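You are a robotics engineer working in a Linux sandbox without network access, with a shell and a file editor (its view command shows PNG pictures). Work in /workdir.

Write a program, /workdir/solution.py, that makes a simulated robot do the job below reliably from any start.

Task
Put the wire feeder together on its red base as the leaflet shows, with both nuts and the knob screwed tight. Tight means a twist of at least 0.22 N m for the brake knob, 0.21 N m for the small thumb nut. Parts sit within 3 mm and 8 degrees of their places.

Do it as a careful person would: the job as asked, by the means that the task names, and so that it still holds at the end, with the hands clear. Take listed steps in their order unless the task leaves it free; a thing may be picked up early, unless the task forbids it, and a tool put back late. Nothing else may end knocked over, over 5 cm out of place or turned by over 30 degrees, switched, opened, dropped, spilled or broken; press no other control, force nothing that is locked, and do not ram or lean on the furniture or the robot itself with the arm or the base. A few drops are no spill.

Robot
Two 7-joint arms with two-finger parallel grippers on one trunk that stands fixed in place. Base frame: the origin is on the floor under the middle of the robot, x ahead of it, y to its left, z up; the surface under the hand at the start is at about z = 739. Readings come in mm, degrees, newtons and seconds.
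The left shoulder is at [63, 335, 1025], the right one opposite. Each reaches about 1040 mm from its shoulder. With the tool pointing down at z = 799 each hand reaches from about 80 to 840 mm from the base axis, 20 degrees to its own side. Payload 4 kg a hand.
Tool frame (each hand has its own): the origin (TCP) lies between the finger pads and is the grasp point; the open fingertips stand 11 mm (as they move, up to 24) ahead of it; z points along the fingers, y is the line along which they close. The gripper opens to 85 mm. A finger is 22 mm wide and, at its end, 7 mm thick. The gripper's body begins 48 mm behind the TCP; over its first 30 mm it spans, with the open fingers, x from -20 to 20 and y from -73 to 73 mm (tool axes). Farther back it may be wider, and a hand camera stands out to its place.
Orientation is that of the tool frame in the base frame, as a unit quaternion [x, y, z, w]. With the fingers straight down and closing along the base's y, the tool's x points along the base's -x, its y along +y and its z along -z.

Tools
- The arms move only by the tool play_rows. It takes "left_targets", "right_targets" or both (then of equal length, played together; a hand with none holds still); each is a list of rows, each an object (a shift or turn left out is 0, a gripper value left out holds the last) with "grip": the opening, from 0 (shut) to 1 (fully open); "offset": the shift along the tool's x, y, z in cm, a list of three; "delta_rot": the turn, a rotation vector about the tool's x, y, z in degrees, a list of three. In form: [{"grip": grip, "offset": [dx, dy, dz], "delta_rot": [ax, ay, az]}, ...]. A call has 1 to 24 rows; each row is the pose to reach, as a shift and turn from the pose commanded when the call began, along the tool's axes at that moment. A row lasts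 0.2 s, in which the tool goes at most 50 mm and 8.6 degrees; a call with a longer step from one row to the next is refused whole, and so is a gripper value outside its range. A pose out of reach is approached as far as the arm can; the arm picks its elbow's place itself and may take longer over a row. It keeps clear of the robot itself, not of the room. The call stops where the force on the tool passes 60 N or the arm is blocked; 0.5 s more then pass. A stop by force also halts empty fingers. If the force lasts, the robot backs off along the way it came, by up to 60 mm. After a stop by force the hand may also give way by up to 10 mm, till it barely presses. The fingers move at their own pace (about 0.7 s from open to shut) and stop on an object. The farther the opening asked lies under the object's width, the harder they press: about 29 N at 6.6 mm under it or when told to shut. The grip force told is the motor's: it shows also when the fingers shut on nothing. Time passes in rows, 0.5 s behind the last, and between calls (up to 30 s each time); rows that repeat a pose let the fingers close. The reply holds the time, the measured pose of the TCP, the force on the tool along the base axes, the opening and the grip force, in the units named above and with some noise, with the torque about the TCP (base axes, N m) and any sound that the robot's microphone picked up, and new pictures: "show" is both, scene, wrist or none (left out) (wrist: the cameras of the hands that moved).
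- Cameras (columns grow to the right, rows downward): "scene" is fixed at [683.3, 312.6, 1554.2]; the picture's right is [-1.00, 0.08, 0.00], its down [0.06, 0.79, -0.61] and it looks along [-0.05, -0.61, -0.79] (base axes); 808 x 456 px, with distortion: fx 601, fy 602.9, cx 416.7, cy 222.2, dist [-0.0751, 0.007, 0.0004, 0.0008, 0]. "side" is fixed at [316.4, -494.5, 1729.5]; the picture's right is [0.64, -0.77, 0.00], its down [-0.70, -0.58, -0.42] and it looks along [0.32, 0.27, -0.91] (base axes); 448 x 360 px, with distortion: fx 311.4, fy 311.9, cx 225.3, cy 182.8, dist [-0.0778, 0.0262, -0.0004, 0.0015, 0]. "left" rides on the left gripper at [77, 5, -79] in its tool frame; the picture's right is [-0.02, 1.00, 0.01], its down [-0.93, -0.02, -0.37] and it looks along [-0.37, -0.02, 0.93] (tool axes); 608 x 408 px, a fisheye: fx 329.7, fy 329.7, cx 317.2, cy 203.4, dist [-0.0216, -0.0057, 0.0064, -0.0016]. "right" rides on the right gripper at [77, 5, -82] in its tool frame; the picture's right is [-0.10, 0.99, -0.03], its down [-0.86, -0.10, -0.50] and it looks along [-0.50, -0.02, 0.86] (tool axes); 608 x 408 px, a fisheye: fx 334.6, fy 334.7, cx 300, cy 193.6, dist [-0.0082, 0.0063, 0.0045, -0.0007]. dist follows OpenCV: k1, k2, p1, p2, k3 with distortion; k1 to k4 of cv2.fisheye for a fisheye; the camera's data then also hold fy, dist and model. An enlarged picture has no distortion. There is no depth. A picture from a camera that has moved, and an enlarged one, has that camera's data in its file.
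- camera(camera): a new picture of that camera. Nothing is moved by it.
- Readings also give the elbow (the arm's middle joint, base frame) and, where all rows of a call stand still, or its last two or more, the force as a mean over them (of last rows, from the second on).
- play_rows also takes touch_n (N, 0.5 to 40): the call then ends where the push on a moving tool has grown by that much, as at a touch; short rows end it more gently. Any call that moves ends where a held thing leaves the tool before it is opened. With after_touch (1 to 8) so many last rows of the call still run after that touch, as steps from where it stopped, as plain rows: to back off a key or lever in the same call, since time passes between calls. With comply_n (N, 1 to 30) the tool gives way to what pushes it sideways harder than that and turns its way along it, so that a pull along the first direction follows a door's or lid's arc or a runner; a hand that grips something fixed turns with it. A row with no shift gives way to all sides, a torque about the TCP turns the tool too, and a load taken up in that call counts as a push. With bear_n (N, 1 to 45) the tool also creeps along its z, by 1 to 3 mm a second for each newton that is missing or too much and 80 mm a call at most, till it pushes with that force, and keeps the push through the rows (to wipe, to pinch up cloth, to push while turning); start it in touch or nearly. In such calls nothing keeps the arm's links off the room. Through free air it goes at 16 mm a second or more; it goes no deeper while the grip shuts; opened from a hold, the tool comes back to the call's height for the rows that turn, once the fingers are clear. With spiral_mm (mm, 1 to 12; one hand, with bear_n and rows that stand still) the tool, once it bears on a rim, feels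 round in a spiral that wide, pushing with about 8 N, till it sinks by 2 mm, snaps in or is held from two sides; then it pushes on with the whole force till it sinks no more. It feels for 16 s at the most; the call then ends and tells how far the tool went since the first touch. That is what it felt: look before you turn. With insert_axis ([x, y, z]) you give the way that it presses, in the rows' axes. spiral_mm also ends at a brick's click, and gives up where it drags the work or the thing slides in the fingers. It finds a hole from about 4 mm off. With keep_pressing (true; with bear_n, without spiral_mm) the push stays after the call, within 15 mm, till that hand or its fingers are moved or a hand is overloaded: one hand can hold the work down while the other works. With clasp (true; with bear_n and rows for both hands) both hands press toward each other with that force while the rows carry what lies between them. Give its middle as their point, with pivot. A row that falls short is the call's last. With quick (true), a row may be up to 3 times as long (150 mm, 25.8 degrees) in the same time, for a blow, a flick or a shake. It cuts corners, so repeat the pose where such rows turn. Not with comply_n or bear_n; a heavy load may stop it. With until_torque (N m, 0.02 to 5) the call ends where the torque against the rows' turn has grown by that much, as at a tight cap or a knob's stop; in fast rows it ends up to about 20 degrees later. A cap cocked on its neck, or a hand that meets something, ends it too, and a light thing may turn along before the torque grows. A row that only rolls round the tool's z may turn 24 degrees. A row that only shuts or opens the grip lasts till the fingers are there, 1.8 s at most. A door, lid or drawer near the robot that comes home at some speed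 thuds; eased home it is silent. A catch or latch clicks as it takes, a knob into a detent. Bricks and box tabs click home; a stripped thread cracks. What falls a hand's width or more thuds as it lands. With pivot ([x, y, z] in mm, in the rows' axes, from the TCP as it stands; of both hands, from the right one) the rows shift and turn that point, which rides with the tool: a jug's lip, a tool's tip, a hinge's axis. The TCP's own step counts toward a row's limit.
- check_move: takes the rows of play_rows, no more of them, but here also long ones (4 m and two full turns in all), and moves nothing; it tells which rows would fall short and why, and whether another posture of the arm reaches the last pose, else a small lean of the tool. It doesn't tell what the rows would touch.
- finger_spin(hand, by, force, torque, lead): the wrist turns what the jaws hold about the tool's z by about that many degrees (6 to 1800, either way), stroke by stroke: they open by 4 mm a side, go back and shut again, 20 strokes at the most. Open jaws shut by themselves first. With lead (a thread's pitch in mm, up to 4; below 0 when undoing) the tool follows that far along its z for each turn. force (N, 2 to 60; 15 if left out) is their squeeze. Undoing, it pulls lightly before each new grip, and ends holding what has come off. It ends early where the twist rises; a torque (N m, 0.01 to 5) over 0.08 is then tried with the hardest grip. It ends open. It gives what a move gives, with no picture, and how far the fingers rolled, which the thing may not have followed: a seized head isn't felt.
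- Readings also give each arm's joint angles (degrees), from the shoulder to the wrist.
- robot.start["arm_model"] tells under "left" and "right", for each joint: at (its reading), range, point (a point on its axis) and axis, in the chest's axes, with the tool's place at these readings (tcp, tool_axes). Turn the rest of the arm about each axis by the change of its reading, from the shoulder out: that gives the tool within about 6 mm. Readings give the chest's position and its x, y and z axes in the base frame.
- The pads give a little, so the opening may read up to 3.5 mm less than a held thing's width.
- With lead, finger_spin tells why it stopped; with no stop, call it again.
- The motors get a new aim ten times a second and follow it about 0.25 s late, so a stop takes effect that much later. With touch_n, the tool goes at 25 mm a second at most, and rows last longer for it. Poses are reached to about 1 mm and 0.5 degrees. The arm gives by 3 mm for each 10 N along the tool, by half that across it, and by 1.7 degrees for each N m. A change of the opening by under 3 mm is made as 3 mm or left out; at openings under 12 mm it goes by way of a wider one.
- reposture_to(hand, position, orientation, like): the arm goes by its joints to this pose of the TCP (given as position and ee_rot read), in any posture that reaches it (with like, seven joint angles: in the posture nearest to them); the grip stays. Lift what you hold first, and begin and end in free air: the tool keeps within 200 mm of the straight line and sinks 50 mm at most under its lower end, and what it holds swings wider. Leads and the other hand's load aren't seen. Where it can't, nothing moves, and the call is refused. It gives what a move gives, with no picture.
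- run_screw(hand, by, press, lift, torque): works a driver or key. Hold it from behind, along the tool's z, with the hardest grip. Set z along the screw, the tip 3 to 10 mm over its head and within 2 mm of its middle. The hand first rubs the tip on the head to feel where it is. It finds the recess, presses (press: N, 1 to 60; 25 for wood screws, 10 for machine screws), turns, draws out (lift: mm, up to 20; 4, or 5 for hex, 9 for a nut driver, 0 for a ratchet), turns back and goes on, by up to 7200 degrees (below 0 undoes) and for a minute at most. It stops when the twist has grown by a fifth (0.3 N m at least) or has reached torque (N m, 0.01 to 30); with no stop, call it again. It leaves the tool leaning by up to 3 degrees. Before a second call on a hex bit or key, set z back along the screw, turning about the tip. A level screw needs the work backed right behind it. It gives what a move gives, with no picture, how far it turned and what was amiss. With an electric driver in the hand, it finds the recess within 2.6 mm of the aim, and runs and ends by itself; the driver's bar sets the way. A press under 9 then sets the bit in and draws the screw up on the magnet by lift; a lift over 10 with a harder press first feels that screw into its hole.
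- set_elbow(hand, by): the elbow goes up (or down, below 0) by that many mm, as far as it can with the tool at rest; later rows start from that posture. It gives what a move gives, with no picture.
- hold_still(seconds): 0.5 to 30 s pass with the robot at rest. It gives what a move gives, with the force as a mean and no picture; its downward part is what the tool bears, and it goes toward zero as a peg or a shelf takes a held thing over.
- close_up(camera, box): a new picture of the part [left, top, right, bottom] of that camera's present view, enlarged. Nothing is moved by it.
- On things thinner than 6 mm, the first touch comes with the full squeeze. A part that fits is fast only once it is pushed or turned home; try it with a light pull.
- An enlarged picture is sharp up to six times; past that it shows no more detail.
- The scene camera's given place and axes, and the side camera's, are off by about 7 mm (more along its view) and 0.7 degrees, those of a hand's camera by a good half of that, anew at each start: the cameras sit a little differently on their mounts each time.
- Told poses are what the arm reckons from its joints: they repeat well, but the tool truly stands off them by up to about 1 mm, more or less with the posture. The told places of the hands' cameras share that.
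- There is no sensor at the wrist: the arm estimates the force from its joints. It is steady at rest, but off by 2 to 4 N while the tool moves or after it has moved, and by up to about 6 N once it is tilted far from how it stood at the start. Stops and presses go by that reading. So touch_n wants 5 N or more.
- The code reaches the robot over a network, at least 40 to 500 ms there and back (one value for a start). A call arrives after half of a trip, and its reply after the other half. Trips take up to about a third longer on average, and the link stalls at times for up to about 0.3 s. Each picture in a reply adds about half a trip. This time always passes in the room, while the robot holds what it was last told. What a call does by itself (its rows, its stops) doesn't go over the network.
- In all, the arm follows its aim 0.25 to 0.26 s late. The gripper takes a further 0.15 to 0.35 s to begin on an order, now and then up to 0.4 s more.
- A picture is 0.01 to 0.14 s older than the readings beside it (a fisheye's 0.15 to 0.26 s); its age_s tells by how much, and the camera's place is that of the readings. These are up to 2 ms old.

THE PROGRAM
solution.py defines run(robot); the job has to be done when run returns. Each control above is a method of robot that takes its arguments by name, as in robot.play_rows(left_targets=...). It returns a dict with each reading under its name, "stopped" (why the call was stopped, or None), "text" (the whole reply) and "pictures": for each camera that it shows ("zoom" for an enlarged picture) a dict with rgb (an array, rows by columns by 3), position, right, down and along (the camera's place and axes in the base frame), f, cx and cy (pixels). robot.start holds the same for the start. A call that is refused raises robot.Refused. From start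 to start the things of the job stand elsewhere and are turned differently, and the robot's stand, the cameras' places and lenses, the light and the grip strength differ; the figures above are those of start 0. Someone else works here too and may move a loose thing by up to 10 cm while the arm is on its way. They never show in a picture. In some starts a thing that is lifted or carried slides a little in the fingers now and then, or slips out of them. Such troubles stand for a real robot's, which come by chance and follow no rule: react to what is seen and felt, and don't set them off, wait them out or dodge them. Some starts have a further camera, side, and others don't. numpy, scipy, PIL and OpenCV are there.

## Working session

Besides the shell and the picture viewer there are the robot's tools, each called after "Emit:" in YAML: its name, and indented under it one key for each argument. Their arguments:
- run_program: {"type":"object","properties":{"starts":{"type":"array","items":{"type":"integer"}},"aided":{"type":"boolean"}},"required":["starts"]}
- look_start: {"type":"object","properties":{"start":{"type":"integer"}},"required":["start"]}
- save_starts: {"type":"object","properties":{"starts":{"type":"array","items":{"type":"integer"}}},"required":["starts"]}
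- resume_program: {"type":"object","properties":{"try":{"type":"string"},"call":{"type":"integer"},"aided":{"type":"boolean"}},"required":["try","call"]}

Start 0 reads:
time: 0.0
left_position: [455.6, 62.4, 1097.1]
left_ee_rot: [0.0, 1.0, 0.0, 0.0]
left_wrist_force: [0.0, 0.0, 0.0]
left_ft_torque: [0.0, 0.0, 0.0]
left_width: 85.2
left_gripper_force: 0.0
left_joint angles: [33.1, 22.9, -1.3, 68.2, 0.5, 88.9, 145.7]
left_elbow: [199.9, 245.0, 1413.0]
right_position: [458.6, -291.7, 1091.5]
right_ee_rot: [0.0, 1.0, 0.0, 0.001]
right_wrist_force: [0.0, 0.0, 0.0]
right_ft_torque: [0.0, 0.0, 0.0]
right_width: 85.2
right_gripper_force: 0.0
right_joint angles: [-41.6, 27.4, -74.9, 82.9, 26.4, 89.4, 148.2]
right_elbow: [194.1, -462.9, 1401.0]
chest position: [0.1, 0.0, 1024.6]
chest axes: [[1.0, 0.0, 0.0], [0.0, 1.0, 0.0], [0.0, 0.0, 1.0]]
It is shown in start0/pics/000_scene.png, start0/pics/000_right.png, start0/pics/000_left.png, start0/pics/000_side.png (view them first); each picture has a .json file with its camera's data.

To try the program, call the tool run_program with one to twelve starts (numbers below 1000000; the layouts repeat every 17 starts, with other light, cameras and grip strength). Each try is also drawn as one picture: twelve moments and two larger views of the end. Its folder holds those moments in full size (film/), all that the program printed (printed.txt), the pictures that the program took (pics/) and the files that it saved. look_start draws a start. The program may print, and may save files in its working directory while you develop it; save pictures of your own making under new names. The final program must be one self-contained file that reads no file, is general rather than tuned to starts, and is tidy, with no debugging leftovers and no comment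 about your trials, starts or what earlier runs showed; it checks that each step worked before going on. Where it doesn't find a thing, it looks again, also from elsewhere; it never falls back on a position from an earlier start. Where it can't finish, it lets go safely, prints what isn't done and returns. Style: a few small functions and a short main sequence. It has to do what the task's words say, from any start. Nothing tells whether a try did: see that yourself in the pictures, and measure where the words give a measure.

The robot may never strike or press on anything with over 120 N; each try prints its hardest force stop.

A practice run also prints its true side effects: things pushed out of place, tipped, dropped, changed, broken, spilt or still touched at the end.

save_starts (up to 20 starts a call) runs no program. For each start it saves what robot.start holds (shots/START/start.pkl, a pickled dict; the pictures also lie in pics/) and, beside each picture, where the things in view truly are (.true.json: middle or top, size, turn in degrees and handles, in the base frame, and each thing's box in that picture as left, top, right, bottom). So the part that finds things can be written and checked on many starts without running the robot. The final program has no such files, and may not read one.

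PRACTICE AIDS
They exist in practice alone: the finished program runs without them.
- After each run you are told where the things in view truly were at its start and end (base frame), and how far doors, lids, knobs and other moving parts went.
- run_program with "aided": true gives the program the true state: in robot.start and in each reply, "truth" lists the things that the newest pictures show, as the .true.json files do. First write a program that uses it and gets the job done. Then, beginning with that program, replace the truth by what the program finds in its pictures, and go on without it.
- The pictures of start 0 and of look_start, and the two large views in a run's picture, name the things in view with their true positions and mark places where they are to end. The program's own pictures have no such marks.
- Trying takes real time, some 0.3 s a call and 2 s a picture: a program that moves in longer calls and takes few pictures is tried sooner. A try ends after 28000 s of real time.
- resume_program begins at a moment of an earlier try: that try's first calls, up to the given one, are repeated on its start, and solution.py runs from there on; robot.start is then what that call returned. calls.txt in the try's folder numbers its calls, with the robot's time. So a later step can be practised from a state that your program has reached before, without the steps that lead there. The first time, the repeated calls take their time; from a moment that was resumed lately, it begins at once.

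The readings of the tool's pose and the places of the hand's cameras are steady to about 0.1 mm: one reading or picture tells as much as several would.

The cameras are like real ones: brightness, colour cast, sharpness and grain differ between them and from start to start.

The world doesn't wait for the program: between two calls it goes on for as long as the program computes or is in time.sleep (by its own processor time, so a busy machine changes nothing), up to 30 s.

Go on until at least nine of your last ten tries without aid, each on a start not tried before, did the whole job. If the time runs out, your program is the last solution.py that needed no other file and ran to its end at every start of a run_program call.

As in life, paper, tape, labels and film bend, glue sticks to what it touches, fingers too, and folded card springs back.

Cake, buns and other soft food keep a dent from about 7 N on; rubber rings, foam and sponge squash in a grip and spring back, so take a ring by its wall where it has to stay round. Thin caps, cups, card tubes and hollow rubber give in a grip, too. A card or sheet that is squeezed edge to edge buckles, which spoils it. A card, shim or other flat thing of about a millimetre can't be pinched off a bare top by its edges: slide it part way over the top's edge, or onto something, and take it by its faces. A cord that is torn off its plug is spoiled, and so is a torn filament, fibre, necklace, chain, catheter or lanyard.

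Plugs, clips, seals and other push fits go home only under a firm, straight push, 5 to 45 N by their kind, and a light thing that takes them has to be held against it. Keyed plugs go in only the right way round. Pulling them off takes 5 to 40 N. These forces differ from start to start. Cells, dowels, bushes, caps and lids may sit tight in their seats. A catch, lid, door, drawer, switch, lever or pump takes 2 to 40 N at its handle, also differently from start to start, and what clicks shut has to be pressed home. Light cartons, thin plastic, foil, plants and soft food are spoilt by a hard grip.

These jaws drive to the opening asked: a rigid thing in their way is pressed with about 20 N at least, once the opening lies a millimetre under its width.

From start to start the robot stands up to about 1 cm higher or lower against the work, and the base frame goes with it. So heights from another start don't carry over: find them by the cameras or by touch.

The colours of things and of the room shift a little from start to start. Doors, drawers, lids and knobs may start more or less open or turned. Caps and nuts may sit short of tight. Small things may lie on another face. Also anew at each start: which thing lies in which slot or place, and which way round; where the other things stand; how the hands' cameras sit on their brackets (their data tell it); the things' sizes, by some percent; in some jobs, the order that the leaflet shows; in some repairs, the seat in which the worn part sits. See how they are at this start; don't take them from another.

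```bash
cd /workdir; ls -laR . | head -50; cat start0/pics/*.json; nproc; free -g; python3 -c "import cv2, scipy, numpy; print(cv2.__version__, scipy.__version__, numpy.__version__)"; pip list 2>/dev/null
```

```text
.:
total 16
drwxr-xr-x  4 agent agent 4096 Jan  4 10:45 .
drwxr-xr-x 22 root  root  4096 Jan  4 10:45 ..
drwxr-xr-x  2 agent agent 4096 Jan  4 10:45 pics
drwxr-xr-x  3 agent agent 4096 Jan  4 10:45 start0

./pics:
total 8
drwxr-xr-x 2 agent agent 4096 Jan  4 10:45 .
drwxr-xr-x 4 agent agent 4096 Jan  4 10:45 ..

./start0:
total 12
drwxr-xr-x 3 agent agent 4096 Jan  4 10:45 .
drwxr-xr-x 4 agent agent 4096 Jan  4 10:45 ..
drwxr-xr-x 2 agent agent 4096 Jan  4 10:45 pics

./start0/pics:
total 1408
drwxr-xr-x 2 agent agent   4096 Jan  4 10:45 .
drwxr-xr-x 3 agent agent   4096 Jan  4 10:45 ..
-rw-r--r-- 1 agent agent    272 Jan  1  1970 000_left.json
-rw-r--r-- 1 agent agent 358047 Jan  1  1970 000_left.png
-rw-r--r-- 1 agent agent    274 Jan  1  1970 000_right.json
-rw-r--r-- 1 agent agent 315436 Jan  1  1970 000_right.png
-rw-r--r-- 1 agent agent    270 Jan  1  1970 000_scene.json
-rw-r--r-- 1 agent agent 460376 Jan  1  1970 000_scene.png
-rw-r--r-- 1 agent agent    276 Jan  1  1970 000_side.json
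-rw-r--r-- 1 agent agent 270870 Jan  1  1970 000_side.png
{"position": [379.5, 68.8, 1176.6], "right": [0.0251, 0.9997, -0.0099], "down": [0.9287, -0.0197, 0.3703], "along": [0.37, -0.0184, -0.9288], "f": 329.7, "cx": 317.2, "cy": 203.4, "fy": 329.7, "dist": [-0.0216, -0.0057, 0.0064, -0.0016], "model": "fisheye", "age_s": 0.16}{"position": [381.1, -287.3, 1174.0], "right": [0.097, 0.9947, 0.0354], "down": [0.8574, -0.1016, 0.5046], "along": [0.5055, -0.0186, -0.8626], "f": 334.6, "cx": 300.0, "cy": 193.6, "fy": 334.7, "dist": [-0.0082, 0.0063, 0.0045, -0.0007], "model": "fisheye", "age_s": 0.209}{"position": [683.3, 312.6, 1554.2], "right": [-0.9968, 0.0794, 0.0], "down": [0.063, 0.7899, -0.61], "along": [-0.0485, -0.6081, -0.7924], "f": 601.0, "cx": 416.7, "cy": 222.2, "fy": 602.9, "dist": [-0.0751, 0.007, 0.0004, 0.0008, 0], "model": "radial", "age_s": 0.105}{"position": [316.4, -494.5, 1729.5], "right": [0.6387, -0.7695, 0.0], "down": [-0.6977, -0.5791, -0.4218], "along": [0.3246, 0.2694, -0.9067], "f": 311.4, "cx": 225.3, "cy": 182.8, "fy": 311.9, "dist": [-0.0778, 0.0262, -0.0004, 0.0015, 0], "model": "radial", "age_s": 0.126}2
               total        used        free      shared  buff/cache   available
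Mem:               3           0           3           0           0           3
Swap:              0           0           0
4.12.0 1.16.1 2.3.5
```

View /workdir/start0/pics/000_scene.png

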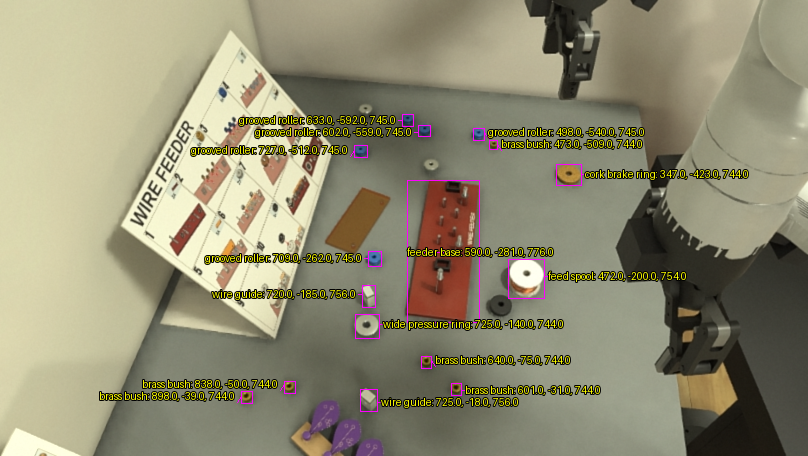

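View /workdir/start0/pics/000_right.png

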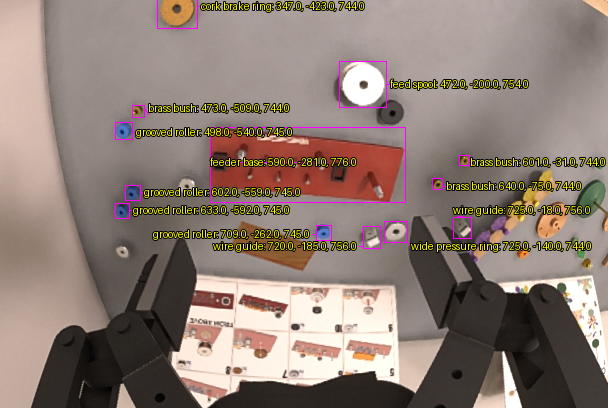

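View /workdir/start0/pics/000_left.png

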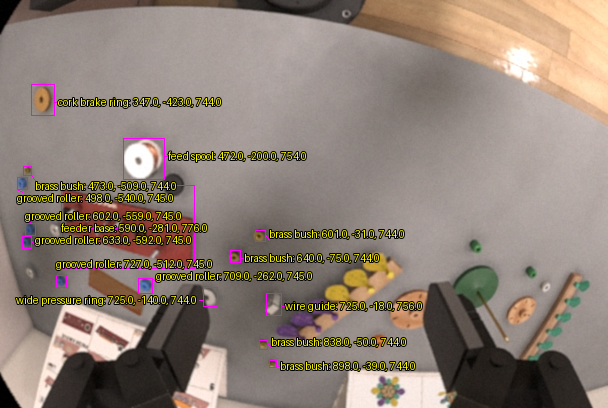

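View /workdir/start0/pics/000_side.png

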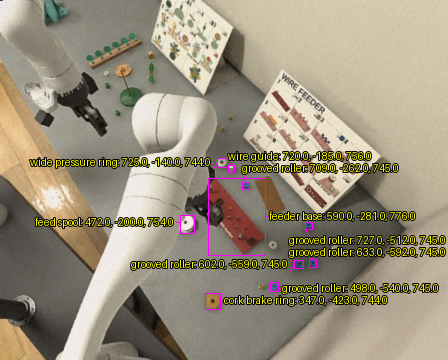

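Emit:
save_starts:
  starts: [0,1,2,3,4,5,6,7,8,9,10,11,12,13,14,15,16]

```text
shots/0: start.pkl, pics/000_scene.true.json, pics/000_right.true.json, pics/000_left.true.json, pics/000_side.true.json
shots/1: start.pkl, pics/000_scene.true.json, pics/000_right.true.json, pics/000_left.true.json, pics/000_side.true.json
shots/2: start.pkl, pics/000_scene.true.json, pics/000_right.true.json, pics/000_left.true.json, pics/000_side.true.json
shots/3: start.pkl, pics/000_scene.true.json, pics/000_right.true.json, pics/000_left.true.json, pics/000_side.true.json
shots/4: start.pkl, pics/000_scene.true.json, pics/000_right.true.json, pics/000_left.true.json, pics/000_side.true.json
shots/5: start.pkl, pics/000_scene.true.json, pics/000_right.true.json, pics/000_left.true.json, pics/000_side.true.json
shots/6: start.pkl, pics/000_scene.true.json, pics/000_right.true.json, pics/000_left.true.json, pics/000_side.true.json
shots/7: start.pkl, pics/000_scene.true.json, pics/000_right.true.json, pics/000_left.true.json, pics/000_side.true.json
shots/8: start.pkl, pics/000_scene.true.json, pics/000_right.true.json, pics/000_left.true.json, pics/000_side.true.json
shots/9: start.pkl, pics/000_scene.true.json, pics/000_right.true.json, pics/000_left.true.json, pics/000_side.true.json
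shots/10: start.pkl, pics/000_scene.true.json, pics/000_right.true.json, pics/000_left.true.json, pics/000_side.true.json
shots/11: start.pkl, pics/000_scene.true.json, pics/000_right.true.json, pics/000_left.true.json, pics/000_side.true.json
shots/12: start.pkl, pics/000_scene.true.json, pics/000_right.true.json, pics/000_left.true.json, pics/000_side.true.json
shots/13: start.pkl, pics/000_scene.true.json, pics/000_right.true.json, pics/000_left.true.json, pics/000_side.true.json
shots/14: start.pkl, pics/000_scene.true.json, pics/000_right.true.json, pics/000_left.true.json, pics/000_side.true.json
shots/15: start.pkl, pics/000_scene.true.json, pics/000_right.true.json, pics/000_left.true.json, pics/000_side.true.json
shots/16: start.pkl, pics/000_scene.true.json, pics/000_right.true.json, pics/000_left.true.json, pics/000_side.true.json
```

```bash
cd /workdir; ls -R shots | head -40; cat shots/0/pics/*scene.true.json; python3 -c "
import pickle
d=pickle.load(open('shots/0/start.pkl','rb'))
for k,v in d.items():
    if k=='pictures':
        for c,p in v.items(): print(c,{a:(b if a!='rgb' else b.shape) for a,b in p.items()})
    else: print(k,v)
"
```

```text
shots:
0
1
10
11
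12
13
14
15
16
2
3
4
5
6
7
8
9

shots/0:
pics
start.pkl

shots/0/pics:
000_left.json
000_left.png
000_left.true.json
000_right.json
000_right.png
000_right.true.json
000_scene.json
000_scene.png
000_scene.true.json
000_side.json
000_side.png
000_side.true.json

shots/1:
pics
start.pkl
{"time_s": 0.0, "things": [{"name": "feeder base", "centre": [590.0, -281.0, 776.0], "size": [277.0, 91.0, 73.0], "yaw": -102.0, "tilt": 0, "foot_top_z": [739.0, 812.0], "box": [407, 180, 479, 322]}, {"name": "cork brake ring", "centre": [347.0, -423.0, 744.0], "size": [44.0, 44.0, 9.0], "yaw": 24.0, "tilt": 0, "foot_top_z": [739.0, 748.0], "box": [556, 164, 581, 185]}, {"name": "feed spool", "centre": [472.0, -200.0, 754.0], "size": [52.0, 52.0, 30.0], "yaw": 144.0, "tilt": 0, "foot_top_z": [739.0, 770.0], "box": [508, 259, 544, 298]}, {"name": "wide pressure ring", "centre": [725.0, -140.0, 744.0], "size": [36.0, 36.0, 9.0], "yaw": -93.0, "tilt": 0, "foot_top_z": [739.0, 748.0], "box": [355, 314, 379, 338]}, {"name": "brass bush", "centre": [898.0, -39.0, 744.0], "size": [14.0, 14.0, 10.0], "yaw": 69.0, "tilt": 0, "foot_top_z": [739.0, 749.0], "box": [241, 391, 252, 403]}, {"name": "grooved roller", "centre": [709.0, -262.0, 745.0], "size": [22.0, 22.0, 12.0], "yaw": -45.0, "tilt": 0, "foot_top_z": [739.0, 751.0], "box": [368, 251, 381, 266]}, {"name": "brass bush", "centre": [601.0, -31.0, 744.0], "size": [14.0, 14.0, 10.0], "yaw": 10.0, "tilt": 0, "foot_top_z": [739.0, 749.0], "box": [451, 383, 461, 395]}, {"name": "grooved roller", "centre": [727.0, -512.0, 745.0], "size": [22.0, 22.0, 12.0], "yaw": 156.0, "tilt": 0, "foot_top_z": [739.0, 751.0], "box": [354, 145, 367, 157]}, {"name": "brass bush", "centre": [640.0, -75.0, 744.0], "size": [14.0, 14.0, 10.0], "yaw": 81.0, "tilt": 0, "foot_top_z":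 [739.0, 749.0], "box": [421, 356, 431, 368]}, {"name": "grooved roller", "centre": [633.0, -592.0, 745.0], "size": [22.0, 22.0, 12.0], "yaw": 120.0, "tilt": 0, "foot_top_z": [739.0, 751.0], "box": [402, 114, 413, 126]}, {"name": "brass bush", "centre": [473.0, -509.0, 744.0], "size": [14.0, 14.0, 10.0], "yaw": -50.0, "tilt": 0, "foot_top_z": [739.0, 749.0], "box": [489, 140, 497, 149]}, {"name": "grooved roller", "centre": [602.0, -559.0, 745.0], "size": [22.0, 22.0, 12.0], "yaw": -139.0, "tilt": 0, "foot_top_z": [739.0, 751.0], "box": [418, 125, 430, 136]}, {"name": "brass bush", "centre": [838.0, -50.0, 744.0], "size": [14.0, 14.0, 10.0], "yaw": -97.0, "tilt": 0, "foot_top_z": [739.0, 749.0], "box": [284, 381, 295, 393]}, {"name": "grooved roller", "centre": [498.0, -540.0, 745.0], "size": [22.0, 22.0, 12.0], "yaw": 80.0, "tilt": 0, "foot_top_z": [739.0, 751.0], "box": [473, 128, 484, 140]}, {"name": "wire guide", "centre": [725.0, -18.0, 756.0], "size": [12.0, 18.0, 34.0], "yaw": 47.0, "tilt": 0, "foot_top_z": [739.0, 774.0], "box": [360, 389, 377, 411]}, {"name": "wire guide", "centre": [720.0, -185.0, 756.0], "size": [12.0, 18.0, 34.0], "yaw": -156.0, "tilt": 0, "foot_top_z": [739.0, 774.0], "box": [362, 285, 375, 307]}]}stopped None
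text time: 0.0
left_position: [455.6, 62.4, 1097.1]
left_ee_rot: [0.0, 1.0, 0.0, 0.0]
left_wrist_force: [0.0, 0.0, 0.0]
left_ft_torque: [0.0, 0.0, 0.0]
left_width: 85.2
left_gripper_force: 0.0
left_joint angles: [33.1, 22.9, -1.3, 68.2, 0.5, 88.9, 145.7]
left_elbow: [199.9, 245.0, 1413.0]
right_position: [458.6, -291.7, 1091.5]
right_ee_rot: [0.0, 1.0, 0.0, 0.001]
right_wrist_force: [0.0, 0.0, 0.0]
right_ft_torque: [0.0, 0.0, 0.0]
right_width: 85.2
right_gripper_force: 0.0
right_joint angles: [-41.6, 27.4, -74.9, 82.9, 26.4, 89.4, 148.2]
right_elbow: [194.1, -462.9, 1401.0]
chest position: [0.1, 0.0, 1024.6]
chest axes: [[1.0, 0.0, 0.0], [0.0, 1.0, 0.0], [0.0, 0.0, 1.0]]
time 0.0
left_position [455.6, 62.4, 1097.1]
left_ee_rot [0.0, 1.0, 0.0, 0.0]
left_wrist_force [0.0, 0.0, 0.0]
left_ft_torque [0.0, 0.0, 0.0]
left_width 85.2
left_gripper_force 0.0
left_joint angles [33.1, 22.9, -1.3, 68.2, 0.5, 88.9, 145.7]
left_elbow [199.9, 245.0, 1413.0]
right_position [458.6, -291.7, 1091.5]
right_ee_rot [0.0, 1.0, 0.0, 0.001]
right_wrist_force [0.0, 0.0, 0.0]
right_ft_torque [0.0, 0.0, 0.0]
right_width 85.2
right_gripper_force 0.0
right_joint angles [-41.6, 27.4, -74.9, 82.9, 26.4, 89.4, 148.2]
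right_elbow [194.1, -462.9, 1401.0]
chest position [0.1, 0.0, 1024.6]
chest axes [[1.0, 0.0, 0.0], [0.0, 1.0, 0.0], [0.0, 0.0, 1.0]]
scene {'position': array([ 683.3,  312.6, 1554.2]), 'right': array([-0.9968,  0.0794,  0.    ]), 'down': array([ 0.063 ,  0.7899, -0.61  ]), 'along': array([-0.0485, -0.6081, -0.7924]), 'f': 601.0, 'cx': 416.7, 'cy': 222.2, 'fy': 602.9, 'dist': array([-0.0751,  0.007 ,  0.0004,  0.0008,  0.    ]), 'model': 'radial', 'age_s': 0.105, 'rgb': (456, 808, 3)}
right {'position': array([ 381.1, -287.3, 1174. ]), 'right': array([0.097 , 0.9947, 0.0354]), 'down': array([ 0.8574, -0.1016,  0.5046]), 'along': array([ 0.5055, -0.0186, -0.8626]), 'f': 334.6, 'cx': 300.0, 'cy': 193.6, 'fy': 334.7, 'dist': array([-0.0082,  0.0063,  0.0045, -0.0007]), 'model': 'fisheye', 'age_s': 0.209, 'rgb': (408, 608, 3)}
left {'position': array([ 379.5,   68.8, 1176.6]), 'right': array([ 0.0251,  0.9997, -0.0099]), 'down': array([ 0.9287, -0.0197,  0.3703]), 'along': array([ 0.37  , -0.0184, -0.9288]), 'f': 329.7, 'cx': 317.2, 'cy': 203.4, 'fy': 329.7, 'dist': array([-0.0216, -0.0057,  0.0064, -0.0016]), 'model': 'fisheye', 'age_s': 0.16, 'rgb': (408, 608, 3)}
side {'position': array([ 316.4, -494.5, 1729.5]), 'right': array([ 0.6387, -0.7695,  0.    ]), 'down': array([-0.6977, -0.5791, -0.4218]), 'along': array([ 0.3246,  0.2694, -0.9067]), 'f': 311.4, 'cx': 225.3, 'cy': 182.8, 'fy': 311.9, 'dist': array([-0.0778,  0.0262, -0.0004,  0.0015,  0.    ]), 'model': 'radial', 'age_s': 0.126, 'rgb': (360, 448, 3)}
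arm_model {'left': {'at': [33.14, 22.88, -1.26, 68.19, 0.46, 88.92, 145.68], 'range': [[-175.0, 175.0], [-126.0, 126.0], [-175.0, 175.0], [2.0, 145.0], [-175.0, 175.0], [-117.0, 117.0], [-175.0, 175.0]], 'point': [[60.0, 330.0, -128.4], [62.9, 334.5, 0.0], [134.9, 295.1, 193.8], [199.8, 245.1, 387.7], [368.4, 122.4, 383.9], [455.7, 62.6, 381.9], [455.6, 62.3, 214.4]], 'axis': [[0.0, 0.0, -1.0], [0.5467, 0.8374, 0.0], [0.3256, -0.2126, 0.9213], [0.5635, 0.8261, -0.0086], [0.8258, -0.5636, -0.0187], [0.5637, 0.826, -0.0006], [-0.0002, -0.0006, -1.0]], 'slides': [False, False, False, False, False, False, False], 'tcp': [455.6, 62.2, 72.4], 'tool_axes': [[-1.0, -0.0003, 0.0002], [-0.0003, 1.0, -0.0006], [-0.0002, -0.0006, -1.0]]}, 'right': {'at': [-41.57, 27.43, -74.92, 82.9, 26.44, 89.41, 148.19], 'range': [[-175.0, 175.0], [-126.0, 126.0], [-175.0, 175.0], [2.0, 145.0], [-175.0, 175.0], [-117.0, 117.0], [-175.0, 175.0]], 'point': [[60.0, -330.0, -128.4], [56.4, -334.0, 0.0], [124.7, -403.1, 186.7], [194.2, -462.5, 376.3], [368.4, -347.8, 377.2], [458.3, -291.8, 376.2], [458.4, -291.7, 208.8]], 'axis': [[0.0, 0.0, 1.0], [0.6635, 0.7482, 0.0], [-0.3446, 0.3056, -0.8876], [-0.4686, 0.7633, 0.4448], [-0.8498, -0.5271, 0.0092], [-0.5271, 0.8498, -0.0005], [-0.0011, -0.0001, 1.0]], 'slides': [False, False, False, False, False, False, False], 'tcp': [458.5, -291.6, 66.7], 'tool_axes': [[-1.0, 0.0, -0.0011], [0.0, 1.0, 0.0001], [0.0011, 0.0001, -1.0]]}}
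```

```bash
cd /workdir; ls; python3 -c "
import pickle, numpy as np
from PIL import Image
ims=[]
for s in range(17):
    d=pickle.load(open(f'shots/{s}/start.pkl','rb'))
    ims.append(d['pictures']['scene']['rgb'])
    print(s,[(k,v['rgb'].shape[:2], v['f']) for k,v in d['pictures'].items()], d['pictures']['scene']['position'], d['left_position'], d['right_position'])
def mont(ims,nc):
    h=max(i.shape[0] for i in ims); w=max(i.shape[1] for i in ims)
    nr=(len(ims)+nc-1)//nc
    M=np.zeros((nr*h,nc*w,3),np.uint8)
    for k,i in enumerate(ims): M[k//nc*h:k//nc*h+i.shape[0],k%nc*w:k%nc*w+i.shape[1]]=i
    return M
import os; os.makedirs('view',exist_ok=True)
Image.fromarray(mont(ims[:6],2)).save('view/m0.png')
Image.fromarray(mont(ims[6:12],2)).save('view/m1.png')
Image.fromarray(mont(ims[12:],2)).save('view/m2.png')
"
```

```text
pics
shots
start0
0 [('scene', (456, 808), 601.0), ('right', (408, 608), 334.6), ('left', (408, 608), 329.7), ('side', (360, 448), 311.4)] [ 683.3  312.6 1554.2] [455.6, 62.4, 1097.1] [458.6, -291.7, 1091.5]
1 [('scene', (456, 808), 613.1), ('right', (408, 608), 348.7), ('left', (408, 608), 351.3), ('side', (360, 448), 437.7)] [ 435.7  280.6 1633.2] [376.3, -12.9, 1016.8] [435.8, -450.7, 1104.3]
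2 [('scene', (456, 808), 558.2), ('right', (408, 608), 313.4), ('left', (408, 608), 341.7), ('side', (360, 448), 427.4)] [ 506.9  547.3 1433.6] [376.0, -9.5, 1016.6] [402.7, -494.0, 1096.3]
3 [('scene', (456, 808), 601.0), ('right', (408, 608), 345.8), ('left', (408, 608), 341.9), ('side', (360, 448), 451.0)] [ 303.3  714.5 1333.1] [511.8, 182.7, 990.0] [409.4, -209.3, 1081.2]
4 [('scene', (456, 808), 607.0), ('right', (408, 608), 341.6), ('left', (408, 608), 351.0), ('side', (360, 448), 442.1)] [ 198.4  537.7 1795.3] [488.7, 534.6, 1030.0] [492.9, -447.5, 998.1]
5 [('scene', (456, 808), 464.3), ('right', (408, 608), 353.9), ('left', (408, 608), 329.7), ('side', (360, 448), 460.0)] [ 391.8  580.1 1374.9] [376.1, 14.8, 1041.3] [486.0, -378.7, 1042.1]
6 [('scene', (456, 808), 529.7), ('right', (408, 608), 345.9), ('left', (408, 608), 344.5), ('side', (360, 448), 354.1)] [ 271.6  668.5 1446.2] [443.4, 121.1, 1056.8] [402.7, -222.0, 1105.3]
7 [('scene', (456, 808), 619.2), ('right', (408, 608), 336.8), ('left', (408, 608), 322.7), ('side', (360, 448), 399.9)] [ 184.3  790.1 1087.4] [540.1, 57.8, 1071.6] [517.7, -367.1, 1020.5]
8 [('scene', (456, 808), 430.4), ('right', (408, 608), 322.2), ('left', (408, 608), 353.7), ('side', (360, 448), 437.7)] [ 397.4  519.9 1399.7] [543.2, -17.3, 1076.2] [478.1, -506.6, 1011.6]
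9 [('scene', (456, 808), 484.3), ('right', (408, 608), 330.7), ('left', (408, 608), 333.4), ('side', (360, 448), 446.5)] [ 701.5  480.9 1582.2] [448.6, 102.1, 1061.1] [509.6, -365.2, 1037.5]
10 [('scene', (456, 808), 532.8), ('right', (408, 608), 338.2), ('left', (408, 608), 354.5), ('side', (360, 448), 446.5)] [ 678.   535.4 1544. ] [455.2, 64.3, 1083.0] [497.8, -381.3, 1039.0]
11 [('scene', (456, 808), 583.3), ('right', (408, 608), 348.9), ('left', (408, 608), 343.5), ('side', (360, 448), 386.4)] [ 354.2 -371.9 1813.2] [372.9, -46.0, 1025.6] [327.1, -433.7, 1000.7]
12 [('scene', (456, 808), 542.3), ('right', (408, 608), 322.9), ('left', (408, 608), 337.4), ('side', (360, 448), 433.4)] [ 598.9  413.4 1474.1] [374.6, -33.6, 1081.3] [257.4, -381.5, 1082.3]
13 [('scene', (456, 808), 499.4), ('right', (408, 608), 347.2), ('left', (408, 608), 358.6), ('side', (360, 448), 455.5)] [ 544.6  472.2 1389.4] [375.3, -24.1, 1052.6] [453.6, -610.1, 1007.6]
14 [('scene', (456, 808), 517.3), ('right', (408, 608), 344.8), ('left', (408, 608), 335.5), ('side', (360, 448), 437.7)] [ 469.3  400.  1628.8] [375.8, 17.2, 1048.1] [476.7, -403.8, 1045.4]
15 [('scene', (456, 808), 450.4), ('right', (408, 608), 315.4), ('left', (408, 608), 349.9), ('side', (360, 448), 415.8)] [ 891.6  237.8 1649.7] [543.5, -12.6, 1081.2] [394.8, -488.3, 1023.7]
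16 [('scene', (456, 808), 435.8), ('right', (408, 608), 336.2), ('left', (408, 608), 332.3), ('side', (360, 448), 433.4)] [ 425.5  420.6 1470.2] [375.8, -19.7, 1043.3] [450.7, -519.7, 1084.1]
```

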